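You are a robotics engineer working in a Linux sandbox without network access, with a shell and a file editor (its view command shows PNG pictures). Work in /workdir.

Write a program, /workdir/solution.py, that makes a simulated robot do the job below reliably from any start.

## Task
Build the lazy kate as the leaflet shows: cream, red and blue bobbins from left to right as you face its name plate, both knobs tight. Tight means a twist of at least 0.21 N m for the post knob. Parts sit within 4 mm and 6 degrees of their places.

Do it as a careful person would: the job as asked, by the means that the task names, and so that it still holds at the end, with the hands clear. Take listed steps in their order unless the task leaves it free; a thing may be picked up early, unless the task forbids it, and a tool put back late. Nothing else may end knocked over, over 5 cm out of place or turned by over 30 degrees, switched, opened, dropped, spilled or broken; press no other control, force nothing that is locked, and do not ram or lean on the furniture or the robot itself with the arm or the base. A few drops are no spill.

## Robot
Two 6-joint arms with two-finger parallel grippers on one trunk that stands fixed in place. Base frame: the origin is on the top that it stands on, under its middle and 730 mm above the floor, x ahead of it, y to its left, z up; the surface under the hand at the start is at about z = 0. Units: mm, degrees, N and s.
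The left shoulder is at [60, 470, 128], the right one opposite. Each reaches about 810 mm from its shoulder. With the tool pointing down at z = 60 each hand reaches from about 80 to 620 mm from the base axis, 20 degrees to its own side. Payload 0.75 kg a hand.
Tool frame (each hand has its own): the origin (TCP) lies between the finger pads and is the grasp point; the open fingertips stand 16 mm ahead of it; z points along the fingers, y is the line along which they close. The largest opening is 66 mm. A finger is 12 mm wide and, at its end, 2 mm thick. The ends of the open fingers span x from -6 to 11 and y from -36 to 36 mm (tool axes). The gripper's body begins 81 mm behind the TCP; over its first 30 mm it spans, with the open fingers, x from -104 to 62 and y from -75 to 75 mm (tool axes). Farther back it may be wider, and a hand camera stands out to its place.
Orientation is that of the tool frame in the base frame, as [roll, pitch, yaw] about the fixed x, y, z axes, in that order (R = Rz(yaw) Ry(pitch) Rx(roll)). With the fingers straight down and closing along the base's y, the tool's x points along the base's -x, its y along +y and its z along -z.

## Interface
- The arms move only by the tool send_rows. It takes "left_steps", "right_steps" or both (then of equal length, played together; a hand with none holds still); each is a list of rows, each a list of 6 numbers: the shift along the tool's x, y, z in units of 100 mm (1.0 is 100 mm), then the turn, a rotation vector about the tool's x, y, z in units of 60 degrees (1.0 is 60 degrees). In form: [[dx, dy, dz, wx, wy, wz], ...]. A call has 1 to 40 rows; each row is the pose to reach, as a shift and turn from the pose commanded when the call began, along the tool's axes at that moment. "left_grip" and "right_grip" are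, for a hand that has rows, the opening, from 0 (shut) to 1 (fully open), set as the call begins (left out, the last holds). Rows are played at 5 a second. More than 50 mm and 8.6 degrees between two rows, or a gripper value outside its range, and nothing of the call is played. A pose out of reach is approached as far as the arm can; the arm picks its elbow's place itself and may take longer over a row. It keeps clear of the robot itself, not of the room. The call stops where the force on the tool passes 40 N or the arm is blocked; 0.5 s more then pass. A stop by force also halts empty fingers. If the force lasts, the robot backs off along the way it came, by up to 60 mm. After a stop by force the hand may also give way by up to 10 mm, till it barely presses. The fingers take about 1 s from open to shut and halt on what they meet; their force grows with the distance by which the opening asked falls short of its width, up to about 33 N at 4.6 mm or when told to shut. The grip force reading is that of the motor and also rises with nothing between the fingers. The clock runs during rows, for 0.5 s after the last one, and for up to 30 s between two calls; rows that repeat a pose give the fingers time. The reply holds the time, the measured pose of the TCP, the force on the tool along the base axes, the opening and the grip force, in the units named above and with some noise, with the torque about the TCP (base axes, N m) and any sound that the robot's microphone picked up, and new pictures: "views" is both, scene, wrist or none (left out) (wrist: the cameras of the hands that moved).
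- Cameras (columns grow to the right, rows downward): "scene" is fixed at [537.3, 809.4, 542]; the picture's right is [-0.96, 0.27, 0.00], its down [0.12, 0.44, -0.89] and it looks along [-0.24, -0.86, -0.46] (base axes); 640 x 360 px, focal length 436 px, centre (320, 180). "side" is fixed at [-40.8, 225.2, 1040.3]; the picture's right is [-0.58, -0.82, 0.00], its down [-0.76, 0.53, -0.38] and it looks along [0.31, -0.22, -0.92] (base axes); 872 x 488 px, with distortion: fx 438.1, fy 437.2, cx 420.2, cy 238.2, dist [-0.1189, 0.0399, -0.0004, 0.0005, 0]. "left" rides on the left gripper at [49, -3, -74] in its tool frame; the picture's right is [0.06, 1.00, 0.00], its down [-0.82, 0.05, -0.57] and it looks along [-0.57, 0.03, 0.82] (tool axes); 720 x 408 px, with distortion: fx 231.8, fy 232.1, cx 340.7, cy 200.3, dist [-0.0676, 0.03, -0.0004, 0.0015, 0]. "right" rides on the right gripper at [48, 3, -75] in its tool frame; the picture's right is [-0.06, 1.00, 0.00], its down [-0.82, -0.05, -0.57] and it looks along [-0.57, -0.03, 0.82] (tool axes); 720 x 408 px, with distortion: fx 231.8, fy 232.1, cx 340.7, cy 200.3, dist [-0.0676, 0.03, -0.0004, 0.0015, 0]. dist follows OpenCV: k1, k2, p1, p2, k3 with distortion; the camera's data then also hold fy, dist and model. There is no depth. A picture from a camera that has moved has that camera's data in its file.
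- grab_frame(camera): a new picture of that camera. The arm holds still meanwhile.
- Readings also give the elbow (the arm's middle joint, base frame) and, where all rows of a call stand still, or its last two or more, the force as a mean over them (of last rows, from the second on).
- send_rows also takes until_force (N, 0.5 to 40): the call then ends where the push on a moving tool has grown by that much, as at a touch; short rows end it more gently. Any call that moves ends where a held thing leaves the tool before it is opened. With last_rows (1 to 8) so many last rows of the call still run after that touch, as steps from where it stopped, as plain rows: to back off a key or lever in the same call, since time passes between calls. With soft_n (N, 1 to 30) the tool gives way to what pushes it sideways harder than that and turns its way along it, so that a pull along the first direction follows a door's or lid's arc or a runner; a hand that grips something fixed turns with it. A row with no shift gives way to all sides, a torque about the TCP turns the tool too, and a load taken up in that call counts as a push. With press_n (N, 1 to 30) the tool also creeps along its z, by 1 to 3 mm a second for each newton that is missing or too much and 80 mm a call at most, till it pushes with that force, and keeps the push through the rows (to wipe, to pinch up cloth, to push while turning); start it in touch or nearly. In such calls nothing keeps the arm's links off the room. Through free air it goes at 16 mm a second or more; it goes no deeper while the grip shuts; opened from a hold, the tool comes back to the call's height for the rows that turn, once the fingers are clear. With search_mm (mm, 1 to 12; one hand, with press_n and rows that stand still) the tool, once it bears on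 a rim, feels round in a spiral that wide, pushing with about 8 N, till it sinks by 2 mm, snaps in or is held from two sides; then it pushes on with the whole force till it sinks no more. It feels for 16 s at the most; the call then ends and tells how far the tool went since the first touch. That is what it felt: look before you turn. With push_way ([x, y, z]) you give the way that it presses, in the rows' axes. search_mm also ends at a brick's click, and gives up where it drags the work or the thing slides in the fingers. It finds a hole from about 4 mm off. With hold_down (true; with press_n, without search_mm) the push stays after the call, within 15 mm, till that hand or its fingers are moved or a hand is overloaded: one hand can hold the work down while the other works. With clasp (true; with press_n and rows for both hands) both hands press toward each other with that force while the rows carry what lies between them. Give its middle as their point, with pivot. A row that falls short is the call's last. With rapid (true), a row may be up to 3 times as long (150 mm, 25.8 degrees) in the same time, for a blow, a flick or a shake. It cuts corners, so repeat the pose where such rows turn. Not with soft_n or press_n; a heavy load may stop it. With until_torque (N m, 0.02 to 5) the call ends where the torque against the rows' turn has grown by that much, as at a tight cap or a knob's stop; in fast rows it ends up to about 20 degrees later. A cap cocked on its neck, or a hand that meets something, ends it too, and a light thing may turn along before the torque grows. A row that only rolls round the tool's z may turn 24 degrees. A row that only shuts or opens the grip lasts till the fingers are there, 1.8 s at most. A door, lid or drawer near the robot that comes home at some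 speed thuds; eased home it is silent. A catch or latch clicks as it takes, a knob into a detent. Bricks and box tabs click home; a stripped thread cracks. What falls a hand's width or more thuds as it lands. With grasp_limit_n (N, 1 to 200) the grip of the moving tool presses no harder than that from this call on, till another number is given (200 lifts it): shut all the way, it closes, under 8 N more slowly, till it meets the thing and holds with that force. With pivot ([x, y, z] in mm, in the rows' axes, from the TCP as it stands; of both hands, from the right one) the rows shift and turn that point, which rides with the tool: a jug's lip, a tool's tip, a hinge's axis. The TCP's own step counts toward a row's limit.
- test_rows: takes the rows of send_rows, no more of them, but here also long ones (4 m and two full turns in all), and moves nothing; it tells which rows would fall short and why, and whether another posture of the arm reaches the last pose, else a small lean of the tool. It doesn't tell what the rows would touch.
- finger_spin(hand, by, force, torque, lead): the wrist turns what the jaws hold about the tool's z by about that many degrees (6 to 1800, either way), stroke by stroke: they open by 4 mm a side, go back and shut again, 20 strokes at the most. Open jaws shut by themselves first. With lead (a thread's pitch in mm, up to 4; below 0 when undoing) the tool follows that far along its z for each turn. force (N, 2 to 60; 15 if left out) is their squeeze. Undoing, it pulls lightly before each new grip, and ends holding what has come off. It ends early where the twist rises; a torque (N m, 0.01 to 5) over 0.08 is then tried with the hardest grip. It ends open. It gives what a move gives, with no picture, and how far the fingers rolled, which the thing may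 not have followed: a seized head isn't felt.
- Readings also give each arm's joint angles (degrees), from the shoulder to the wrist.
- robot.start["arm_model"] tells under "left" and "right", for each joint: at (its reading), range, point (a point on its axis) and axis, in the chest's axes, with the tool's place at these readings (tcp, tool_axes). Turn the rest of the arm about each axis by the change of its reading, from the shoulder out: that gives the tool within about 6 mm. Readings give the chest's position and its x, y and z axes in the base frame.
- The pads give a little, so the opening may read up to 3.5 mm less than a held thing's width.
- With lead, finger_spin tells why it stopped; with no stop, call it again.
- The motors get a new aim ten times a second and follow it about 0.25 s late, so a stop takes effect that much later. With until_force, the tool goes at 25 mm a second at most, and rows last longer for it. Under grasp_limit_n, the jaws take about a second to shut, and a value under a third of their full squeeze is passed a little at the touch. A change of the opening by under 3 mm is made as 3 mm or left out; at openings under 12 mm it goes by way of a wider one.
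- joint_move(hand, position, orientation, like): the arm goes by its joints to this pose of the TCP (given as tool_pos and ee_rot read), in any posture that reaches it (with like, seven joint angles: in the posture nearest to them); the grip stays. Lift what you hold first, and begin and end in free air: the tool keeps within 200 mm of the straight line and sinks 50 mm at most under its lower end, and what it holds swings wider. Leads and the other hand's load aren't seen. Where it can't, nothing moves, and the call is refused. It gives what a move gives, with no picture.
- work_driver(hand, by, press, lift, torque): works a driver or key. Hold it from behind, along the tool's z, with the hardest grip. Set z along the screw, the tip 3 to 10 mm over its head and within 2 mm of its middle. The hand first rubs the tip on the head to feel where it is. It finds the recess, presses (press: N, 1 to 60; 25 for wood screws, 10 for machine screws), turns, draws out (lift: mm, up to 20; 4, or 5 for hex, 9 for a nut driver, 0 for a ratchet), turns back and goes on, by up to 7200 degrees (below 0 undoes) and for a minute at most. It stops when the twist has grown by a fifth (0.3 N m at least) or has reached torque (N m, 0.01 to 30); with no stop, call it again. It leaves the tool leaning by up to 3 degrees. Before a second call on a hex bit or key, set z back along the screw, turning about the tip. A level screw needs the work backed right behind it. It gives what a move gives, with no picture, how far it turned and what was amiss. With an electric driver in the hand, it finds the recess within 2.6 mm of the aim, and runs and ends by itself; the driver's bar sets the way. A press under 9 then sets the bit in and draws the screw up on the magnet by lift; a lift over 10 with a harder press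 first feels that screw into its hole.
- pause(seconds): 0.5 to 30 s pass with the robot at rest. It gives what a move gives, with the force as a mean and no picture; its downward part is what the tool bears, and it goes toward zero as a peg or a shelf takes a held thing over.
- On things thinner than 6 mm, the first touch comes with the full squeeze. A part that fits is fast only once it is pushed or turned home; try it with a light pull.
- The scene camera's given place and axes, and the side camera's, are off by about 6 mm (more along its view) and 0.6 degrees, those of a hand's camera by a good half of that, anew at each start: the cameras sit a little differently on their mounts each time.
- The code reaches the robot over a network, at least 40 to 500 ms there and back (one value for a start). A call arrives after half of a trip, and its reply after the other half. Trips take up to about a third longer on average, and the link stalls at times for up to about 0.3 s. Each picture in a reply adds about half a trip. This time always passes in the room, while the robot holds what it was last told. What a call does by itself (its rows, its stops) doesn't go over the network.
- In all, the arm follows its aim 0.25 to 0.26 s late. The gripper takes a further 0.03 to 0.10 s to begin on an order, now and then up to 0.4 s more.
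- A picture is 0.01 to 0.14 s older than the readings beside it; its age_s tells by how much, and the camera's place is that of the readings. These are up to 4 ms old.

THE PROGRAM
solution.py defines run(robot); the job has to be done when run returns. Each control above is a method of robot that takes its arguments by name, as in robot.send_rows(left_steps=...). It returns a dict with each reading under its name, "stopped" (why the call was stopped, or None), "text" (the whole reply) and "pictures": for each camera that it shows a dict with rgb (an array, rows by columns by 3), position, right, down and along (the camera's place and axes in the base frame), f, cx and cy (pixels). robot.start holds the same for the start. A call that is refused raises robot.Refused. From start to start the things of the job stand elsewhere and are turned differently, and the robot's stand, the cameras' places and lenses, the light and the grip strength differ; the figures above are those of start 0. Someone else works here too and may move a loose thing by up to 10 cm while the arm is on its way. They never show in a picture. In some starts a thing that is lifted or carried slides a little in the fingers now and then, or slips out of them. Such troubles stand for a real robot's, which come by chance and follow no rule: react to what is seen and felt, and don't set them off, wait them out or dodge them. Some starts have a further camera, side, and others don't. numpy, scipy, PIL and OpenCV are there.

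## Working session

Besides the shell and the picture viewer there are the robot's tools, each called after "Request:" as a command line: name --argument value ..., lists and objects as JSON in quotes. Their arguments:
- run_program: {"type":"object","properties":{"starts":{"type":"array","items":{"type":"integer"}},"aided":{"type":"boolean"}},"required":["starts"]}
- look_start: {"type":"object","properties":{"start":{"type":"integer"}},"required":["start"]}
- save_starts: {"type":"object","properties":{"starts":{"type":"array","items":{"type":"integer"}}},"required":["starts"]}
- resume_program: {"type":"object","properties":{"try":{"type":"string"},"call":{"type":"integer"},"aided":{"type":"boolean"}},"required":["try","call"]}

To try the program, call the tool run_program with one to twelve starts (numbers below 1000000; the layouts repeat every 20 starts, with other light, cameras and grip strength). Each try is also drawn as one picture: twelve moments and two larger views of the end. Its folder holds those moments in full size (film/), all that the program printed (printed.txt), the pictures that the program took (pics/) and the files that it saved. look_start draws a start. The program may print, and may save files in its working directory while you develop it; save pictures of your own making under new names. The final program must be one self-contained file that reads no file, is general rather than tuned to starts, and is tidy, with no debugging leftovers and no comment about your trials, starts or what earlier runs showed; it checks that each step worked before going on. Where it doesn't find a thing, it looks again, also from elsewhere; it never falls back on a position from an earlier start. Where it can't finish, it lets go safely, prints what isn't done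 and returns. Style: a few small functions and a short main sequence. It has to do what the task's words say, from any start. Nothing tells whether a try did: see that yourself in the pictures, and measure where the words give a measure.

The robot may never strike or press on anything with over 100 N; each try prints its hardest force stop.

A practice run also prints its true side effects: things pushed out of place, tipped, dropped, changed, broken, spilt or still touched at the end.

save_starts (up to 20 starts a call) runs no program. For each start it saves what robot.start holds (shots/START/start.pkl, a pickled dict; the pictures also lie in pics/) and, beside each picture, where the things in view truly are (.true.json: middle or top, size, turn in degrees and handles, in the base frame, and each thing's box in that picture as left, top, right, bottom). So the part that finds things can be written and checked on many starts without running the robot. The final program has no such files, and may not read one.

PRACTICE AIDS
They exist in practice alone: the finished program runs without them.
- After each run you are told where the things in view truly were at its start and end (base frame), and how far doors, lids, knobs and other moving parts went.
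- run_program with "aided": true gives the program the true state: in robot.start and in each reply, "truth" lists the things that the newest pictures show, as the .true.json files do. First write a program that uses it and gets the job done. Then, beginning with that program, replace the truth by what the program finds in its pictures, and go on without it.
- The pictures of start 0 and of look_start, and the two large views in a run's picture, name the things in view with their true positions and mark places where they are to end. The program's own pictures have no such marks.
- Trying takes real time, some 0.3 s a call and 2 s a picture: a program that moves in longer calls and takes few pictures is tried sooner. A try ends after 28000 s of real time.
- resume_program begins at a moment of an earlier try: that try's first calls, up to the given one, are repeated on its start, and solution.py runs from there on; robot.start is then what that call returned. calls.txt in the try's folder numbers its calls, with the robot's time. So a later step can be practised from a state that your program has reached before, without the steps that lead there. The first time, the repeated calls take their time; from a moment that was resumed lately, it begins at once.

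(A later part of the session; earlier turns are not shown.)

Request:
run_program --starts '[40,41,46,47,49,53]'

```text
start 40: the program ran to its end; ended at 897 s after 471 calls; force stops 0; side effects: none; picture: runs/011_start40/film.png
truly, at the start (base frame, mm): steel rod middle [395.0, -205.0, 86.0], turned -90.0 degrees; brake whorl middle [162.0, 99.0, 11.0], turned -91.0 degrees; cream yarn bobbin middle [290.0, 315.0, 55.0], turned -90.0 degrees; steel rod middle [395.0, -265.0, 86.0], turned -90.0 degrees; brake whorl middle [248.0, -277.0, 14.0], turned 130.0 degrees; red yarn bobbin middle [349.0, 236.0, 55.0], turned -9.0 degrees; steel rod middle [395.0, -325.0, 86.0], turned -90.0 degrees; brake whorl middle [328.0, -267.0, 14.0], turned 55.0 degrees; blue yarn bobbin middle [449.0, 351.0, 55.0], turned 61.0 degrees; post middle [225.0, 250.0, 91.0], turned -90.0 degrees; post middle [225.0, -210.0, 91.0], turned -90.0 degrees; top rail middle [455.0, -220.0, 16.0], turned -94.0 degrees; post knob middle [222.0, 297.0, 18.0], turned -78.0 degrees; post knob middle [310.0, -174.0, 18.0], turned -113.0 degrees; lazy kate base middle [305.0, 20.0, 26.0], turned -90.0 degrees; lazy kate kit board middle [335.0, 20.0, 19.0], turned -90.0 degrees
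truly, at the end (base frame, mm): steel rod middle [305.0, -52.0, 93.0], turned -72.0 degrees; brake whorl middle [305.0, 91.0, 47.0], turned -96.0 degrees; cream yarn bobbin middle [290.0, 315.0, 55.0], turned -90.0 degrees; steel rod middle [305.0, 20.0, 93.0], turned -64.0 degrees; brake whorl middle [248.0, -277.0, 14.0], turned 130.0 degrees; red yarn bobbin middle [349.0, 236.0, 55.0], turned -9.0 degrees; steel rod middle [303.0, 90.0, 93.0], turned -46.0 degrees; brake whorl middle [328.0, -267.0, 14.0], turned 55.0 degrees; blue yarn bobbin middle [449.0, 351.0, 55.0], turned 61.0 degrees; post middle [225.0, 250.0, 91.0], turned -90.0 degrees; post middle [225.0, -210.0, 91.0], turned -90.0 degrees; top rail middle [455.0, -220.0, 16.0], turned -94.0 degrees; post knob middle [222.0, 297.0, 18.0], turned -78.0 degrees; post knob middle [310.0, -174.0, 18.0], turned -113.0 degrees
n main
    fit(bench, name, y)
    ~~~^^^^^^^^^^^^^^^^
  File "solution.py", line 1498, in fit
    raise Trouble('the %s could not be fitted' % name)
<run_path>.Trouble: the whorl could not be fitted

start 41: the program ran to its end; ended at 1548 s after 752 calls; force stops 0; side effects: none; picture: runs/011_start41/film.png
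truly, at the start (base frame, mm): steel rod middle [395.0, -205.0, 86.0], turned -90.0 degrees; brake whorl middle [254.0, -312.0, 14.0], turned -101.0 degrees; cream yarn bobbin middle [288.0, 343.0, 55.0], turned 101.0 degrees; steel rod middle [395.0, -265.0, 86.0], turned -90.0 degrees; brake whorl middle [400.0, -414.0, 14.0], turned 13.0 degrees; red yarn bobbin middle [471.0, 298.0, 55.0], turned 79.0 degrees; steel rod middle [395.0, -325.0, 86.0], turned -90.0 degrees; brake whorl middle [482.0, -298.0, 14.0], turned 84.0 degrees; blue yarn bobbin middle [329.0, 529.0, 27.0], turned -10.0 degrees; post middle [225.0, 250.0, 91.0], turned -90.0 degrees; post middle [225.0, -210.0, 91.0], turned -90.0 degrees; top rail middle [459.0, 96.0, 16.0], turned 84.0 degrees; post knob middle [196.0, 350.0, 18.0], turned 100.0 degrees; post knob middle [159.0, -198.0, 13.0], turned 95.0 degrees; lazy kate base middle [305.0, 20.0, 26.0], turned -90.0 degrees; lazy kate kit board middle [335.0, 20.0, 19.0], turned -90.0 degrees
truly, at the end (base frame, mm): steel rod middle [307.0, -53.0, 93.0], turned -74.0 degrees; brake whorl middle [305.0, -53.0, 47.0], turned -136.0 degrees; cream yarn bobbin middle [305.0, 91.0, 98.0], turned 83.0 degrees; steel rod middle [306.0, 19.0, 93.0], turned -74.0 degrees; brake whorl middle [305.0, 20.0, 47.0], turned -62.0 degrees; red yarn bobbin middle [471.0, 298.0, 55.0], turned 79.0 degrees; steel rod middle [305.0, 91.0, 93.0], turned -45.0 degrees; brake whorl middle [305.0, 92.0, 47.0], turned 15.0 degrees; blue yarn bobbin middle [329.0, 529.0, 27.0], turned -10.0 degrees; post middle [225.0, 250.0, 91.0], turned -90.0 degrees; post middle [225.0, -210.0, 91.0], turned -90.0 degrees; top rail middle [459.0, 96.0, 16.0], turned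 84.0 degrees; post knob middle [196.0, 350.0, 18.0], turned 100.0 degrees; post knob middle [159.0, -198.0, 13.0], turned 95.0 degrees
    fit(bench, name, y)
    ~~~^^^^^^^^^^^^^^^^
  File "solution.py", line 1498, in fit
    raise Trouble('the %s could not be fitted' % name)
<run_path>.Trouble: the cream bobbin could not be fitted

start 46: the program ran to its end; ended at 204 s after 77 calls; force stops 0; side effects: none; picture: runs/011_start46/film.png
truly, at the start (base frame, mm): steel rod middle [395.0, -155.0, 86.0], turned -90.0 degrees; brake whorl middle [319.0, -359.0, 14.0], turned 139.0 degrees; cream yarn bobbin middle [328.0, 384.0, 55.0], turned -174.0 degrees; steel rod middle [395.0, -215.0, 86.0], turned -90.0 degrees; brake whorl middle [166.0, 10.0, 12.0], turned 83.0 degrees; red yarn bobbin middle [445.0, 319.0, 55.0], turned 80.0 degrees; steel rod middle [395.0, -275.0, 86.0], turned -90.0 degrees; brake whorl middle [454.0, -275.0, 14.0], turned -42.0 degrees; blue yarn bobbin middle [364.0, 486.0, 55.0], turned 0.0 degrees; post middle [225.0, 300.0, 91.0], turned -90.0 degrees; post middle [225.0, -160.0, 91.0], turned -90.0 degrees; top rail middle [506.0, -72.0, 14.0], turned -90.0 degrees; post knob middle [196.0, 358.0, 18.0], turned -143.0 degrees; post knob middle [346.0, -228.0, 18.0], turned -88.0 degrees; lazy kate base middle [305.0, 70.0, 26.0], turned -90.0 degrees; lazy kate kit board middle [335.0, 70.0, 19.0], turned -90.0 degrees
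truly, at the end (base frame, mm): steel rod middle [395.0, -155.0, 86.0], turned -90.0 degrees; brake whorl middle [319.0, -359.0, 14.0], turned 139.0 degrees; cream yarn bobbin middle [328.0, 384.0, 55.0], turned -174.0 degrees; steel rod middle [395.0, -215.0, 86.0], turned -90.0 degrees; brake whorl middle [166.0, 10.0, 12.0], turned 83.0 degrees; red yarn bobbin middle [445.0, 319.0, 55.0], turned 80.0 degrees; steel rod middle [395.0, -275.0, 86.0], turned -90.0 degrees; brake whorl middle [454.0, -275.0, 14.0], turned -42.0 degrees; blue yarn bobbin middle [364.0, 486.0, 55.0], turned 0.0 degrees; post middle [225.0, 300.0, 91.0], turned -90.0 degrees; post middle [225.0, -160.0, 91.0], turned -90.0 degrees; top rail middle [518.0, -72.0, 13.0], turned -91.0 degrees; post knob middle [196.0, 358.0, 18.0], turned -143.0 degrees; post knob middle [346.0, -228.0, 18.0], turned -88.0 degrees; lazy kate base middle [305.0, 70.0, 26.0], turned -90.0 degrees
ck
    draw_nearer(bench, rail)
    ~~~~~~~~~~~^^^^^^^^^^^^^
  File "solution.py", line 1258, in draw_nearer
    raise Trouble('no hand gets at the rail')
<run_path>.Trouble: no hand gets at the rail

start 47: the program ran to its end; ended at 1648 s after 799 calls; force stops 0; side effects: none; picture: runs/011_start47/film.png
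truly, at the start (base frame, mm): steel rod middle [395.0, -205.0, 86.0], turned -90.0 degrees; brake whorl middle [158.0, -189.0, 10.0], turned -76.0 degrees; cream yarn bobbin middle [305.0, 347.0, 55.0], turned -74.0 degrees; steel rod middle [395.0, -265.0, 86.0], turned -90.0 degrees; brake whorl middle [475.0, -383.0, 14.0], turned 29.0 degrees; red yarn bobbin middle [390.0, 253.0, 55.0], turned 10.0 degrees; steel rod middle [395.0, -325.0, 86.0], turned -90.0 degrees; brake whorl middle [442.0, -266.0, 14.0], turned -21.0 degrees; blue yarn bobbin middle [395.0, 383.0, 55.0], turned -48.0 degrees; post middle [225.0, 250.0, 91.0], turned -90.0 degrees; post middle [225.0, -210.0, 91.0], turned -90.0 degrees; top rail middle [489.0, 54.0, 16.0], turned -95.0 degrees; post knob middle [180.0, 309.0, 18.0], turned 28.0 degrees; post knob middle [300.0, -246.0, 18.0], turned -20.0 degrees; lazy kate base middle [305.0, 20.0, 26.0], turned -90.0 degrees; lazy kate kit board middle [335.0, 20.0, 19.0], turned -90.0 degrees
truly, at the end (base frame, mm): steel rod middle [305.0, -52.0, 93.0], turned -73.0 degrees; brake whorl middle [305.0, 92.0, 47.0], turned -84.0 degrees; cream yarn bobbin middle [306.0, 92.0, 98.0], turned -98.0 degrees; steel rod middle [306.0, 19.0, 93.0], turned -71.0 degrees; brake whorl middle [306.0, 19.0, 47.0], turned -109.0 degrees; red yarn bobbin middle [306.0, 19.0, 98.0], turned -23.0 degrees; steel rod middle [306.0, 92.0, 93.0], turned -46.0 degrees; brake whorl middle [305.0, -52.0, 47.0], turned -134.0 degrees; blue yarn bobbin middle [305.0, -52.0, 98.0], turned -123.0 degrees; post middle [225.0, 250.0, 91.0], turned -90.0 degrees; post middle [225.0, -210.0, 91.0], turned -90.0 degrees; top rail middle [457.0, 61.0, 16.0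], turned -91.0 degrees; post knob middle [180.0, 309.0, 18.0], turned 28.0 degrees; post knob middle [300.0, -246.0, 18.0], turned -21.0 degrees

    fit(bench, name, y)
    ~~~^^^^^^^^^^^^^^^^
  File "solution.py", line 1498, in fit
    raise Trouble('the %s could not be fitted' % name)
<run_path>.Trouble: the blue bobbin could not be fitted

start 49: the program ran to its end; ended at 1367 s after 710 calls; force stops 0; side effects: none; picture: runs/011_start49/film.png
truly, at the start (base frame, mm): steel rod middle [395.0, -205.0, 86.0], turned -90.0 degrees; brake whorl middle [450.0, -375.0, 14.0], turned 66.0 degrees; cream yarn bobbin middle [318.0, 265.0, 55.0], turned 68.0 degrees; steel rod middle [395.0, -265.0, 86.0], turned -90.0 degrees; brake whorl middle [370.0, -423.0, 13.0], turned 15.0 degrees; red yarn bobbin middle [450.0, 223.0, 55.0], turned 131.0 degrees; steel rod middle [395.0, -325.0, 86.0], turned -90.0 degrees; brake whorl middle [450.0, -313.0, 14.0], turned -95.0 degrees; blue yarn bobbin middle [383.0, 422.0, 55.0], turned 76.0 degrees; post middle [225.0, 250.0, 91.0], turned -90.0 degrees; post middle [225.0, -210.0, 91.0], turned -90.0 degrees; top rail middle [464.0, -9.0, 19.0], turned -99.0 degrees; post knob middle [261.0, 355.0, 18.0], turned -27.0 degrees; post knob middle [221.0, -62.0, 18.0], turned -3.0 degrees; lazy kate base middle [305.0, 20.0, 26.0], turned -90.0 degrees; lazy kate kit board middle [335.0, 20.0, 19.0], turned -90.0 degrees
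truly, at the end (base frame, mm): steel rod middle [305.0, -52.0, 93.0], turned -73.0 degrees; brake whorl middle [305.0, 19.0, 47.0], turned -16.0 degrees; cream yarn bobbin middle [305.0, 91.0, 98.0], turned 75.0 degrees; steel rod middle [305.0, 20.0, 93.0], turned -73.0 degrees; brake whorl middle [305.0, 91.0, 47.0], turned 122.0 degrees; red yarn bobbin middle [304.0, 20.0, 98.0], turned 89.0 degrees; steel rod middle [305.0, 92.0, 93.0], turned -46.0 degrees; brake whorl middle [305.0, -53.0, 47.0], turned -53.0 degrees; blue yarn bobbin middle [305.0, -53.0, 98.0], turned 18.0 degrees; post middle [305.0, 152.0, 100.0], turned -92.0 degrees; post middle [305.0, -112.0, 100.0], turned -92.0 degrees; top rail middle [306.0, 20.0, 159.0], turned -90.0 degrees; post knob middle [305.0, 152.0, 175.0], turned -84.0 degrees; post knob middle [305.0, -112.0, 175.0], turned -161.0 degrees
done

start 53: the program ran to its end; ended at 181 s after 74 calls; force stops 0; side effects: none; picture: runs/011_start53/film.png
truly, at the start (base frame, mm): steel rod middle [395.0, -205.0, 86.0], turned -90.0 degrees; brake whorl middle [490.0, -67.0, 14.0], turned 111.0 degrees; cream yarn bobbin middle [327.0, 305.0, 55.0], turned -157.0 degrees; steel rod middle [395.0, -265.0, 86.0], turned -90.0 degrees; brake whorl middle [182.0, -19.0, 14.0], turned 167.0 degrees; red yarn bobbin middle [414.0, 214.0, 55.0], turned 179.0 degrees; steel rod middle [395.0, -325.0, 86.0], turned -90.0 degrees; brake whorl middle [493.0, -330.0, 14.0], turned 24.0 degrees; blue yarn bobbin middle [457.0, 334.0, 55.0], turned -73.0 degrees; post middle [225.0, 250.0, 91.0], turned -90.0 degrees; post middle [225.0, -210.0, 91.0], turned -90.0 degrees; top rail middle [416.0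, -13.0, 20.0], turned 98.0 degrees; post knob middle [282.0, 418.0, 18.0], turned 160.0 degrees; post knob middle [134.0, -107.0, 9.0], turned 88.0 degrees; lazy kate base middle [305.0, 20.0, 26.0], turned -90.0 degrees; lazy kate kit board middle [335.0, 20.0, 19.0], turned -90.0 degrees
truly, at the end (base frame, mm): steel rod middle [395.0, -205.0, 86.0], turned -90.0 degrees; brake whorl middle [490.0, -67.0, 14.0], turned 111.0 degrees; cream yarn bobbin middle [327.0, 305.0, 55.0], turned -157.0 degrees; steel rod middle [395.0, -265.0, 86.0], turned -90.0 degrees; brake whorl middle [182.0, -19.0, 14.0], turned 167.0 degrees; red yarn bobbin middle [414.0, 214.0, 55.0], turned 179.0 degrees; steel rod middle [395.0, -325.0, 86.0], turned -90.0 degrees; brake whorl middle [493.0, -330.0, 14.0], turned 24.0 degrees; blue yarn bobbin middle [457.0, 334.0, 55.0], turned -73.0 degrees; post middle [225.0, 250.0, 91.0], turned -90.0 degrees; post middle [225.0, -210.0, 91.0], turned -90.0 degrees; top rail middle [416.0, -13.0, 20.0], turned 98.0 degrees; post knob middle [282.0, 418.0, 18.0], turned 160.0 degrees; post knob middle [134.0, -107.0, 9.0], turned 88.0 degrees
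k
    bench.search(part)
    ~~~~~~~~~~~~^^^^^^
  File "solution.py", line 1029, in search
    raise Trouble('a %s is nowhere to be seen' % part.name)
<run_path>.Trouble: a knob is nowhere to be seen
```

```bash
cd /workdir
cat > dev/tr.sh <<'E'
#!/bin/bash
# short trace: tr.sh RUN [from-call [to-call]]
awk -v a=${2:-0} -v b=${3:-99999} '($1+0>=a && $1+0<=b)' /workdir/runs/$1/trace.txt | sed 's/  */ /g; s/\[ /[/g; s/ \]/]/g; s/ t[0-9]* / /' | cut -c1-150
E
chmod +x dev/tr.sh; for s in 40 41 47; do echo == $s; dev/tr.sh 011_start$s | grep -E 'PLAN|TROUBLE|seated|press|pulled' | cut -c1-90 | head -32; done
```

```text
== 40
37 PLAN rod True right 0.15 [400.4 -323.3 85.8]
69 seated 0.81 [-0.3 -1.3 -1.7 1.8 -0.9 -0.1]
72 PLAN rod True right 0.07 [400. -263.4 85.8]
97 seated 0.79 [0. 0.1 -1.1 0. -0.1 -0.]
100 PLAN rod True right 0.05 [400.3 -203.6 85.6]
125 seated 0.80 [0.2 0.1 -0.8 0.1 -0.2 -0.1]
128 PLAN whorl True left 1.63 [164.7 99.6 11.1]
136 TROUBLE the left arm was stopped: stopped in row 5 (left hand): the held thing left th
146 PLAN whorl True left 1.79 [187.7 90.2 13.1]
171 seated 0.43 [1.3 0.9 2.9 0.1 0. -0.]
179 seated 0.27 [0.7 -0.6 3.7 0.2 0.2 -0.]
215 TROUBLE a whorl is nowhere to be seen
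251 TROUBLE a whorl is nowhere to be seen
287 TROUBLE a whorl is nowhere to be seen
327 TROUBLE a whorl is nowhere to be seen
363 TROUBLE a whorl is nowhere to be seen
399 TROUBLE a whorl is nowhere to be seen
435 TROUBLE a whorl is nowhere to be seen
471 TROUBLE a whorl is nowhere to be seen
== 41
37 PLAN rod True right 0.33 [393.1 -329. 85.8]
67 seated 0.79 [-0.2 0.1 -0.8 0.1 -0.1 0.]
71 PLAN rod True right 0.30 [393.7 -269. 85.5]
93 seated 0.73 [0.1 0.4 -0.6 0.1 -0.2 -0.]
96 PLAN rod True right 0.25 [395. -209.1 85.7]
127 seated 0.77 [0.6 1.2 -0.4 -1. 0.4 -0.]
131 PLAN whorl True right 2.10 [480.4 -303.2 13.3]
160 seated 0.78 [-0.7 0.6 -0.6 -0.3 -0.7 -0.]
163 PLAN whorl True right 2.05 [396.4 -418.2 13.8]
190 seated 0.71 [-0.2 -0.4 -1. -0.4 -0.2 -0.]
193 PLAN whorl True right 1.97 [251.3 -313.7 13.3]
214 seated 0.48 [-1.4 -0.6 4.1 -0.2 0. 0.]
221 seated 0.77 [-1.6 -2.4 -0.6 0.4 -0.4 -0.1]
221 PLAN cream bobbin True left 0.69 [295.2 340.4 54.7]
242 seated 0.64 [3.1 -2.9 0.8 -0.7 -0.3 0.]
251 seated 0.37 [3.9 -3.2 0.3 -1. 0. -0.1]
297 TROUBLE a cream bobbin is nowhere to be seen
360 TROUBLE a cream bobbin is nowhere to be seen
413 TROUBLE a cream bobbin is nowhere to be seen
461 TROUBLE a cream bobbin is nowhere to be seen
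524 TROUBLE a cream bobbin is nowhere to be seen
573 TROUBLE a cream bobbin is nowhere to be seen
636 TROUBLE a cream bobbin is nowhere to be seen
689 TROUBLE a cream bobbin is nowhere to be seen
752 TROUBLE a cream bobbin is nowhere to be seen
== 47
42 press [0.1 -0.9 -2.2 -0. -0.1 -0.1] 37 35
43 pulled [6.1 4.4 -0.6 -0.4 -0.6 0.9]
53 PLAN rod True right 0.20 [397.5 -324.9 86.1]
86 seated 0.79 [-0.8 -1.3 -0.5 1.3 -0.3 0.]
90 PLAN rod True right 0.14 [397.3 -265.2 85.8]
121 seated 0.71 [-0.1 0.4 -0.2 0.1 -0.2 -0.]
124 PLAN rod True right 0.11 [397.8 -205.5 85.8]
153 seated 0.76 [-0.3 -0.2 -0. 0.1 -0.2 -0.]
157 PLAN whorl True right 2.19 [478.2 -383.7 13.4]
159 TROUBLE the whorl is not where it was
167 PLAN whorl True left 2.51 [160.5 -189.4 10.]
198 seated 0.73 [1.2 2.7 0. -0.2 -0. -0.1]
200 PLAN whorl True right 2.39 [467.2 -328.5 12.5]
229 seated 0.78 [0.1 -0.6 0.7 0.1 0.1 0.1]
232 PLAN whorl True right 2.49 [444.8 -266.3 13.6]
262 seated 0.76 [0.8 0.6 0.9 -0. 0.1 0.]
265 PLAN cream bobbin True left 0.67 [306.6 348. 54.9]
288 seated 0.57 [0.7 2.9 1. -0.8 -0.4 0.1]
291 PLAN red bobbin True left 0.82 [392.7 253.4 54.9]
321 seated 0.57 [0.4 -0.9 -0.1 -0.3 -0.5 -0.2]
325 PLAN blue bobbin True left 1.45 [397.2 383.8 56.6]
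399 seated 0.69 [-3.9 -1. -0.1 -0.4 -1.1 0.1]
408 seated 0.39 [-4.1 -1.6 -1.9 0.1 -0.2 -0.2]
444 TROUBLE a blue bobbin is nowhere to be seen
496 TROUBLE a blue bobbin is nowhere to be seen
540 TROUBLE a blue bobbin is nowhere to be seen
584 TROUBLE a blue bobbin is nowhere to be seen
627 TROUBLE a blue bobbin is nowhere to be seen
670 TROUBLE a blue bobbin is nowhere to be seen
713 TROUBLE a blue bobbin is nowhere to be seen
756 TROUBLE a blue bobbin is nowhere to be seen
799 TROUBLE a blue bobbin is nowhere to be seen
```

```bash
cd /workdir/dev; ls; wc -l src/*.py
```

```text
a1.py
a2.py
a3.py
a4.py
ba.py
ba2.py
base0.py
build.py
col.py
common.py
devlib.py
e1.py
e2.py
e3.py
k.py
logwrap.py
m1.py
p1.py
reg.py
resume.py
rp.py
src
t1.py
t10.py
t2.py
t3.py
t4.py
t5.py
t6.py
t7.py
t8.py
t9.py
tr.sh
util.py
vis0.py
x1.py
  187 src/10_geometry.py
  142 src/20_kit.py
  181 src/30_arm.py
  244 src/40_vision.py
   74 src/45_finding.py
  209 src/50_bench.py
  122 src/60_plan.py
  339 src/70_work.py
 1498 total
```

```bash
cd /workdir/dev; cat src/10_geometry.py src/20_kit.py src/30_arm.py
```

```text
"""Build the lazy kate with two arms.

The hand cameras first survey the kit board; fitting the board's and the base's edges in those
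pictures calibrates both arms.  Every part is then found by its colour, gripped, measured in the
hand by both cameras, fitted, and looked at again where it should sit.

Poses are 4x4 matrices in the base frame, in mm and degrees.
"""
import heapq
import itertools
from collections import namedtuple

import cv2
import numpy as np
from numpy.linalg import inv, norm
from scipy.linalg import block_diag
from scipy.spatial import ConvexHull
from scipy.spatial.transform import Rotation

X, Y, Z = np.eye(3)
RAD = np.pi / 180


class Trouble(Exception):
    """A step did not work out."""


# ---------------------------------------------------------------- geometry

def turn(vector):
    return cv2.Rodrigues(np.array(vector, float) * RAD)[0]


def turn_of(R):
    return Rotation.from_matrix(R).as_rotvec(degrees=True)


def pose(place=(0, 0, 0), R=np.eye(3)):
    T = np.eye(4)
    T[:3, :3], T[:3, 3] = R, place
    return T


def apply(T, points):
    return np.asarray(points) @ T[:3, :3].T + T[:3, 3]


def nudge(T, by):
    """T shifted by by[:3] and turned about its own origin by by[3:], in base axes."""
    return pose(T[:3, 3] + by[:3], turn(by[3:]) @ T[:3, :3])


def gap(A, B):
    """The nudge that takes B to A."""
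    return np.r_[A[:3, 3] - B[:3, 3], turn_of(A[:3, :3] @ B[:3, :3].T)]


def shifted(T, by):
    return pose(T[:3, 3] + by, T[:3, :3])


def at_height(T, z):
    return shifted(T, Z * (z - T[2, 3]))


def heading_of(way):
    return np.arctan2(way[1], way[0]) / RAD


def pointing(heading, tilt):
    """Tool axes with the fingers tilted from straight down toward a heading."""
    return turn(Z * heading) @ turn(-Y * tilt) @ np.diag([-1., 1, -1])


class Solid:
    """A convex body.  Each row of edges: point, tangent, the two faces' normals, way inward."""

    def __init__(self, corners, colour=None, step=2.0):
        self.corners, self.colour = np.array(corners, float), colour
        hull = ConvexHull(self.corners)
        self.planes = np.unique(hull.equations.round(5), axis=0)
        self.middle = self.corners.mean(0)
        self.radius = norm(self.corners - self.middle, axis=1).max()
        rows = []
        for face, others in enumerate(hull.neighbors):
            for k, other in enumerate(others):
                n1, n2 = hull.equations[face, :3], hull.equations[other, :3]
                if other > face and n1 @ n2 < 0.9999:
                    a, b = self.corners[np.delete(hull.simplices[face], k)]
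                    count = int(norm(b - a) / step) + 1
                    rows += [np.r_[a + (b - a) * (i + 0.5) / count, (b - a) / norm(b - a), n1, n2, -n1 - n2]
                             for i in range(count)]
        self.edges = np.array(rows)
        cells = np.unique((self.edges[:, :3] / (3 * step)).round(), axis=0, return_index=True)[1]
        self.frame = np.vstack([self.corners, self.edges[cells, :3]])

    def distance(self, points):
        return (points @ self.planes[:, :3].T + self.planes[:, 3]).max(-1)

    def hides(self, eye, points, slack):
        """Whether the lines from the eye to the points pass through this solid."""
        near = self.planes[:, :3] @ eye + self.planes[:, 3] + slack
        far = points @ self.planes[:, :3].T + self.planes[:, 3] + slack
        cross = near / np.where(near == far, 1e-9, near - far)
        enter = np.where((near > 0) & (far <= 0), cross, 0).max(1)
        leave = np.where((near <= 0) & (far > 0), cross, 1).min(1)
        return (enter < leave) & ~((near > 0) & (far > 0)).any(1)


def box(xs, ys, zs, colour=None, step=2.0):
    return Solid(list(itertools.product(xs, ys, zs)), colour, step)


def block(width, zs, colour=None, at=(0, 0)):
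    half = np.array([-width, width]) / 2
    return box(at[0] + half, at[1] + half, zs, colour)


def turned(profile, colour=None, sides=24, step=2.0):
    """A solid of revolution about z from (diameter, z) pairs."""
    angles = np.arange(sides) * 2 * np.pi / sides
    return Solid([(d / 2 * np.cos(a), d / 2 * np.sin(a), z) for d, z in profile for a in angles], colour, step)


def hole(width, y, z, up=1, square=False):
    """Edge rows for the mouth of a hole in a face that looks up or down."""
    if square:
        outs = np.repeat([X, Y, -X, -Y], 5, axis=0)
        slide = np.tile(np.linspace(-0.3, 0.3, 5), 4) * width
    else:
        outs = np.array([turn(Z * a) @ X for a in range(0, 360, 24)])
        slide = np.zeros(len(outs))
    return np.array([np.r_[out * width / 2 + np.cross(Z, out) * s + (0, y, z), np.cross(Z, out), Z * up, Z * up, out]
                     for out, s in zip(outs, slide)])


class Thing:
    """Solids that move together, with the holes that can be seen in the first of them."""

    def __init__(self, name, solids, holes=(), T=np.eye(4)):
        self.name, self.solids, self.T = name, solids, T
        sets = [(solids[0], rows) for rows in holes] + [(solid, solid.edges) for solid in solids]
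        self.edges = np.vstack([rows for _, rows in sets])
        self.colours = np.concatenate([[solid.colour or ''] * len(rows) for solid, rows in sets])

    def placed(self, T=None):
        return [(solid, self.T if T is None else T) for solid in self.solids]


def solids_of(things):
    return [pair for thing in things for pair in thing.placed()]


class Obstacles:
    """A list of (solid, pose), made ready for many questions."""

    def __init__(self, placed):
        self.placed = [(solid, inv(T), apply(T, solid.frame)) for solid, T in placed]
        self.low = np.array([frame.min(0) for _, _, frame in self.placed]).reshape(-1, 3)
        self.high = np.array([frame.max(0) for _, _, frame in self.placed]).reshape(-1, 3)

    def clearance(self, movers, enough=15.0):
        """The least distance from these (solid, pose) pairs, counted up to `enough`."""
        least = enough
        for a, A in movers:
            corners = apply(A, a.corners)
            apart = np.maximum(self.low - corners.max(0), corners.min(0) - self.high).max(1)
            for k in np.flatnonzero(apart < max(least, 0)):
                b, back, frame = self.placed[k]
                distance = min(b.distance(apply(back @ A, a.frame)).min(), a.distance(apply(inv(A), frame)).min())
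                least = min(least, max(distance, apart[k]) if apart[k] > 0 else distance)
        return least


def hidden(eye, points, placed, slack=0.4):
    """Which points lie behind one of the (solid, pose) pairs."""
    covered = np.zeros(len(points), bool)
    rays = (points - eye) / norm(points - eye, axis=1)[:, None]
    for solid, T in placed:
        toward = apply(T, solid.middle) - eye
        near = np.flatnonzero(~covered & (toward @ toward - np.maximum(rays @ toward, 0) ** 2 < (solid.radius + 3) ** 2))
        if len(near):
            back = inv(T)
            covered[near] = solid.hides(apply(back, eye), apply(back, points[near]), slack)
    return covered


# ---------------------------------------------------------------- the kit

BOARD_TOP, BASE_TOP = 9.0, 42.0
ROD_HOLES, POST_HOLES = (72, 0, -72), (132, -132)      # from left to right, facing the name plate
STANDS = {'rod': [(60, y, 86) for y in (-225, -285, -345)], 'post': [(-110, y, 90.5) for y in (230, -230)]}
BASE_ON_BOARD = pose((-30, 0, 0))
UPRIGHT, ON_SIDE, UPSIDE_DOWN = np.eye(3), turn(Y * 90), turn(X * 180)


def make_board():
    solids = [box((-165, 165), (-440, 440), (8.4, BOARD_TOP), 'green', 5), box((-164, 164), (-439, 439), (-20, 8.5), step=5)]
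    solids += [block(28, (BOARD_TOP, 37), 'wood', at) for at in STANDS['rod']]
    solids += [block(34, (BOARD_TOP, 33), 'wood', at) for at in STANDS['post']]
    solids += [box((83, 107), (y - 5, y + 5), (BOARD_TOP, 15)) for y in (100, -100)]
    return Thing('board', solids)


def make_base():
    holes = [hole(8.4, y, BASE_TOP) for y in ROD_HOLES] + [hole(15, y, BASE_TOP, square=True) for y in POST_HOLES]
    return Thing('base', [box((-55, 55), (-155, 155), (17, BASE_TOP), 'wood')], holes)


def make_easel():
    """The leaflet's stand behind the board, in the board's frame."""
    leaflet = Solid([(x, y, z) for y in (-220, 220) for x, z in ((178, 66), (178, 88), (378, 352), (420, 352), (420, 66))], step=8)
    return Thing('easel', [leaflet] + [box((191, 420), (y - 14, y + 14), (0, 66), step=8) for y in (200, -200)])


def make_room():
    """The table top, the robot's trunk, and walls that may stand at the table's ends."""
    trunk = [turned([(125, 0), (125, 120)], step=8), turned([(70, 120), (70, 900)], step=12)]
    walls = [box((-400, 800), (side * 615, side * 700), (0, 900), step=100) for side in (-1, 1)]
    return Thing('room', [box((-100, 800), (-700, 700), (-50, 0), step=100)] + trunk + walls)


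def grasp(tilt, height, pad, cost=0.0, heading=0):
    """A tool pose in a part's frame: the point `pad` (tool x, z) lies on the part's axis at that height."""
    return pose(Z * height, pointing(heading, tilt)) @ pose((-pad[0], 0, -pad[1])), cost


def tip_grasps(tilts, height, heading=0):
    """Grasps with the very fingertips, for flat things."""
    return [grasp(tilt, height, (4 + np.clip(tilt / 10, -4, 4), 14.5), abs(tilt - 20) / 40, heading) for tilt in tilts]


class Part(Thing):
    """A loose part, with its origin in its middle and z along its holes or its length."""

    rests = (UPRIGHT,)          # ways in which it can lie
    leans = ()                  # further turns from these in which it may be found
    spins = range(0, 360, 15)   # turns about z that leave it alike
    reversible = True           # whether it is alike upside down
    turning_grasps = []         # further grasps, only for setting it down another way up
    onto = None                 # the kind of part that it is put onto
    drops = (0,)                # how far above its seat it may be let go
    width = seat = entry = 0.0  # where it is gripped; heights of its middle in place, and as it starts to go on

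    def __init__(self, name, colour, solids, holes=()):
        super().__init__(name, solids, holes)
        self.colour, self.fitted, self.views = colour, False, []
        self.corners = np.vstack([solid.corners for solid in solids])

    def straighten(self):
        """Choose among its alike poses the one with z, and then x, pointing most upward."""
        if self.reversible and self.T[2, 2] < 0:
            self.T = self.T @ pose(R=UPSIDE_DOWN)
        if len(self.spins) > 4:
            self.T = self.T @ pose(R=turn(Z * np.arctan2(self.T[2, 1], self.T[2, 0]) / RAD))

    def alike(self, T):
        flips = (UPRIGHT, UPSIDE_DOWN) if self.reversible else (UPRIGHT,)
        return [T @ pose(R=flip @ turn(Z * spin)) for flip in flips for spin in self.spins]

    def as_gripped(self):
        """The poses that it may have once the fingers have shut on it, each with a cost."""
        return [(up, shifted(T, Z * up)) for T in self.alike(self.T) for up in (0, 1.5)]


class Rod(Part):
    width, seat, entry, rests = 8.0, 93.0, 119.0, (ON_SIDE,)
    grasps = [grasp(tilt, 50, (4, depth), abs(tilt - 35) / 40 + (depth - 4) / 4) for tilt in (20, 35, 50, 65) for depth in (4, 15.5)]

    def __init__(self):
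        super().__init__('rod', 'steel', [turned([(5, -77), (8, -75), (8, 75), (5, 77)], 'steel', 16)])


class Whorl(Part):
    width, seat, entry, onto, drops = 35.5, 47.0, 175.0, 'rod', (6, 20, 35, 50, 65)
    leans = (X * 25, X * -25, Y * 25, Y * -25)
    grasps = tip_grasps((-20, 0, 15, 30, 40, 48), -2)

    def __init__(self):
        super().__init__('whorl', 'brown', [turned([(35.5, -5), (35.5, 5)], 'brown')], [hole(10, 0, 5 * s, s) for s in (1, -1)])


class Bobbin(Part):
    width, seat, entry, onto, rests, drops = 55.0, 98.0, 216.0, 'rod', (UPRIGHT, ON_SIDE), (0, 15, 30)
    grasps = [grasp(tilt, 22, (4, 6), abs(tilt - 40) / 40) for tilt in (15, 30, 45, 60, 72)]

    def __init__(self, colour):
        solids = [turned([(55.5, 43 * s), (55.5, 46 * s)], 'wood') for s in (1, -1)] + [turned([(52, -43), (52, 43)], colour)]
        super().__init__(colour + ' bobbin', colour, solids, [hole(10, 0, 46 * s, s) for s in (1, -1)])


class Post(Part):
    width, seat, entry, rests, leans = 22.0, 100.0, 121.5, (ON_SIDE,), (X * 180,)
    spins, reversible = (0, 90, 180, 270), False
    grasps = [grasp(tilt, 38, (4, depth), abs(tilt - 25) / 40 + (depth - 4) / 4) for tilt in (-20, 0, 15, 30, 45, 60) for depth in (4, 9)]

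    def __init__(self):
        tenon = Solid([(x * w, y * w, z) for w, z in ((7.2, -58), (7.2, -77.5), (5.7, -79.5)) for x in (-1, 1) for y in (-1, 1)], 'wood')
        super().__init__('post', 'wood', [block(21.8, (-58, 52.5), 'wood'), tenon, turned([(8, 52.5), (8, 79.5)], 'steel', 16)])


class Rail(Part):
    width, seat, entry, onto, spins = 26.0, 159.5, 186.5, 'post', (0, 180)
    leans = [Y * angle for angle in (-40, -20, 20, 40, 90)]
    grasps = tip_grasps((0, 10, 20, 30, 40), -3, 90)

    def __init__(self):
        holes = [hole(10.2 if y in ROD_HOLES else 9.3, y, 7 * s, s) for y in ROD_HOLES + POST_HOLES for s in (1, -1)]
        super().__init__('rail', 'brown', [box((-13, 13), (-150, 150), (-7, 7), 'brown')], holes)

    def as_gripped(self):
        """A hand that leans sideways, away from the leaflet, tips the rail over a lower edge."""
        tipped = [(abs(roll) / 6, pose((np.sign(roll) * 13, 0, -7), turn(Y * roll)) @ pose((np.sign(roll) * -13, 0, 7)))
                  for roll in (0, 6, -6, 11, -11)]
        return [(cost, T) for cost, tip in tipped for T in self.alike(self.T @ tip)]


class Knob(Part):
    width, seat, entry, onto, reversible = 27.0, 175.5, 188.5, 'post', False
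    leans = [turn(Z * heading) @ X * tilt for tilt in (35, 90) for heading in range(0, 360, 60)] + [X * 180]
    grasps = [grasp(0, -5, (0, 16))]
    turning_grasps = [grasp(tilt, 3, (4, depth), abs(abs(tilt - 90) - 45) / 40 + (depth - 10) / 4)
                      for tilt in (-35, 0, 25, 45, 55, -135, 125, 135, 145) for depth in (10, 13.5)]

    def __init__(self):
        solids = [turned([(27, -3), (27, 9)], 'black'), turned([(14.5, -9), (14.5, -3)], 'brass', 16)]
        super().__init__('knob', 'black', solids, [hole(13.5, 0, 9), hole(14.7, 0, -3, -1)])


# ---------------------------------------------------------------- the arms

UPPER_ARM, FOREARM, HAND = np.array([60., 0, 300]), 300.0, 199.7
JOINT_AXES = (Z, Y, Y, X, Y, X)
JOINT_LOW = np.array([-170, -70, 22, -110, 14, -168])
JOINT_HIGH = np.array([170, 66, 168, 110, 119, 168])
WRIST_TO_TOOL = pose(X * HAND, turn(Y * 90))
ELBOW_ROOM = 70     # how far an elbow may swing outward of its shoulder: a wall may stand there
MAX_OPENING = 66.0
CAMERA = np.array([48.5, 0, -74.5])


def finger_solids(side):
    tip = [(x, side * y, 16) for x in (-0.8, 9.2) for y in (0, 1.7)]
    root = [(x, side * y, -30) for x in (-17, 18) for y in (0, 22)]
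    return [Solid(tip + root, 'black', 1.5), box((-25, 28), (0, side * 25), (-81, -30), step=4)]


FINGERS = {side: finger_solids(side) for side in (-1, 1)}
GRIPPER = [box((-28, 28), (-74, 74), (-105, -80), step=4), box((-104, -30), (-23, 23), (-138, -92), step=4),
           box((28, 62), (-14, 14), (-93, -71), step=4), box((-32, 32), (-40, 40), (-225, -105), step=5)]
UPPER_LINK = box((-30, 75), (-35, 35), (100, 325), step=8)
FORE_LINK = box((0, 300), (-35, 35), (-30, 30), step=8)
ARM_FOOT = [turned([(228, -128), (228, -106)], step=5), turned([(160, -106), (160, -48), (130, 45)], step=5)]


def hand_solids(T, opening):
    fingers = [(solid, T @ pose(Y * side * opening / 2)) for side in (-1, 1) for solid in FINGERS[side]]
    return fingers + [(solid, T) for solid in GRIPPER]


def link_poses(root, q):
    """The frames after each of the six joints."""
    frames = [root]
    for offset, axis, angle in zip((0 * X, 0 * X, UPPER_ARM, X * FOREARM, 0 * X, 0 * X), JOINT_AXES, q - [0, 0, 90, 0, 0, 0]):
        frames.append(frames[-1] @ pose(offset, turn(axis * angle)))
    return frames[1:]


def forward(root, q):
    return link_poses(root, q)[-1] @ WRIST_TO_TOOL


def inverse(root, T):
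    """Joint angles for a tool pose, elbow up; an arm that is too short is given stretched."""
    W = inv(root) @ T @ inv(WRIST_TO_TOOL)
    x, y, z = W[:3, 3]
    reach, upper = norm(W[:3, 3]), norm(UPPER_ARM)
    rise = np.arcsin(z / reach)
    up = (rise + np.arccos(np.clip((upper ** 2 + reach ** 2 - FOREARM ** 2) / (2 * upper * reach), -1, 1))) / RAD
    fore = (rise - np.arccos(np.clip((FOREARM ** 2 + reach ** 2 - upper ** 2) / (2 * FOREARM * reach), -1, 1))) / RAD
    waist, shoulder = np.arctan2(y, x) / RAD, np.arctan2(UPPER_ARM[2], UPPER_ARM[0]) / RAD - up
    M = (turn(Z * waist) @ turn(-Y * fore)).T @ W[:3, :3]
    wrist = np.arctan2(M[1, 0], -M[2, 0]), np.arccos(np.clip(M[0, 0], -1, 1)), np.arctan2(M[0, 1], M[0, 2])
    return np.r_[waist, shoulder, 90 - shoulder - fore, np.array(wrist) / RAD]


def timed(root, path, pace):
    """Rows along a path of joint postures that start and end gently."""
    tools = [forward(root, q) for q in path]
    legs = [max(norm(gap(B, A)[:3]) / pace, norm(gap(B, A)[3:]) / 6.5, np.abs(b - a).max() / 7, 1e-6)
            for A, B, a, b in zip(tools, tools[1:], path, path[1:])]
    marks = np.r_[0, np.cumsum(legs)]
    count = int(np.ceil(marks[-1])) + (2 if marks[-1] > 1 else 0)
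    speeds = np.minimum(np.minimum(np.arange(1, count + 1), np.arange(count, 0, -1)) / 2, 1)
    return [np.array([np.interp(t, marks, column) for column in path.T]) for t in np.cumsum(speeds) / speeds.sum() * marks[-1]]


class Arm:
    """One arm.  Joint angles are as read; tool poses are true ones, by the calibration."""

    # joint offsets, the arm's foot (shift, tilt), the camera's mount (shift, turn)
    ERROR_SPREAD = np.array([2, 2, 2, 4, 4, 5] + [8, 8, 4, 0.7, 0.7] + [5, 5, 7, 0.5, 0.5, 0.5])

    def __init__(self, robot, side):
        self.robot, self.side = robot, side
        self.root = pose(np.add(robot.start['arm_model'][side]['point'][1], robot.start['chest position']))
        self.outward = np.sign(self.root[1, 3])
        self.error, self.green = np.zeros(17), None
        self.load, self.grip = None, None       # the part in the hand and its pose in the tool frame
        self.read(robot.start)
        self.aim = self.q.copy()                # what the joints were last told
        self.sag = np.zeros(6)                  # how far they rest from their aim, friction aside
        self.way = np.zeros(6)                  # which way each was last driven

    def read(self, reply):
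        angles = Rotation.from_euler('xyz', reply[self.side + '_ee_rot'], degrees=True)
        self.q = inverse(self.root, pose(reply[self.side + '_tool_pos'], angles.as_matrix()))
        self.opening = reply[self.side + '_opening']
        if self.load:
            self.load.T = self.tool() @ self.grip

    def hold(self, part):
        self.load, self.grip = part, inv(self.tool()) @ part.T

    def true_root(self):
        return nudge(self.root, np.r_[self.error[6:11], 0])

    def links(self, q):
        return link_poses(self.true_root(), q + self.error[:6])

    def tool(self, q=None):
        return self.links(self.q if q is None else q)[-1] @ WRIST_TO_TOOL

    def joints(self, T):
        return inverse(self.true_root(), T) - self.error[:6]

    def allows(self, q, margin=0):
        if np.any(q < JOINT_LOW + margin) or np.any(q > JOINT_HIGH - margin):
            return False
        forward_lean = (turn(Y * q[1]) @ UPPER_ARM)[0]
        return forward_lean > 0 or forward_lean * np.sin(q[0] * RAD) * self.outward < ELBOW_ROOM

    def solids(self, q=None, opening=None):
        links = self.links(self.q if q is None else q)
        hand = hand_solids(links[-1] @ WRIST_TO_TOOL, self.opening if opening is None else opening)
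        return hand + [(FORE_LINK, links[2]), (UPPER_LINK, links[1])]

    def friction(self, q):
        """Half the angle by which each joint's aim can change before the joint follows."""
        lever = norm(self.tool(q)[:2, 3] - self.root[:2, 3])
        return np.array([0.1, 0.1 + lever / 1100, 0.3, 0.04, 0.04, 0.04])

    def send(self, aims, opening=None, **options):
        """Play joint aims as the rows of one call.  Gives the reply."""
        start = inv(forward(self.root, self.aim))
        steps = [start @ forward(self.root, q) for q in aims]
        options[self.side + '_steps'] = [np.r_[S[:3, 3] / 100, turn_of(S[:3, :3]) / 60].tolist() for S in steps]
        if opening is not None:
            options[self.side + '_grip'] = float(np.clip(opening / MAX_OPENING, 0, 1))
        reply = self.robot.send_rows(**options)
        self.read(reply)
        self.aim = self.q.copy() if reply['stopped'] else np.array(aims[-1])
        if reply['stopped'] and not ('until_torque' in options and 'torque' in reply['stopped']):
            raise Trouble('the %s arm was stopped: %s' % (self.side, reply['stopped']))
        return reply

    def roll(self, angle, pace, **options):
        """Turn the last joint alone, by `pace` degrees a row, and rest there.  Gives the reply."""
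        angles = np.linspace(self.aim[5], angle, int(abs(angle - self.aim[5]) / pace) + 2)[1:]
        return self.send([np.r_[self.aim[:5], a] for a in (*angles, angle, angle, angle)], **options)

    def set_opening(self, opening):
        self.send([self.aim] * (2 + int(abs(self.opening - opening) / 13)), opening)

    def follow(self, path, pace=35.0, touching=False, opening=None):
        """Move through joint postures, allowing for sag and friction; pace is in mm a row."""
        path, before = np.array([self.q, *path]), self.q
        last = path[-1] - path[max(len(path) - 4, 0)]
        self.way = np.where(np.abs(last) > 0.1, np.sign(last), self.way)
        lead = self.sag + self.way * self.friction(path[-1])
        aims = timed(self.root, np.vstack([self.aim, path[1:] + lead]), pace)
        while len(aims) > 30:
            self.send(aims[:25], opening)
            aims = aims[25:]
        self.send(aims + aims[-1:], opening)
        if not touching:
            self.sag += (path[-1] - self.q) * (1 if np.abs(self.q - before).max() > 5 else 0.6)

    def straight(self, T):
        """Joint postures along the straight way to T."""
        start = self.tool()
        step = gap(T, start)
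        count = int(max(norm(step[:3]) / 8, norm(step[3:]) / 3)) + 1
        return [self.joints(nudge(start, step * (k + 1) / count)) for k in range(count)]

    def move(self, T, pace=15.0, **options):
        path = self.straight(T)
        if not all(self.allows(q, -6) for q in path):
            raise Trouble('the %s arm cannot move there in a straight line' % self.side)
        self.follow(path, pace, **options)

    def settle(self, T, within=1.0, tries=3):
        """Correct the pose until the tool rests at T."""
        for _ in range(tries):
            miss = gap(T, self.tool())
            if norm(miss[:3]) < within and norm(miss[3:]) < 0.7:
                break
            self.move(T)
```

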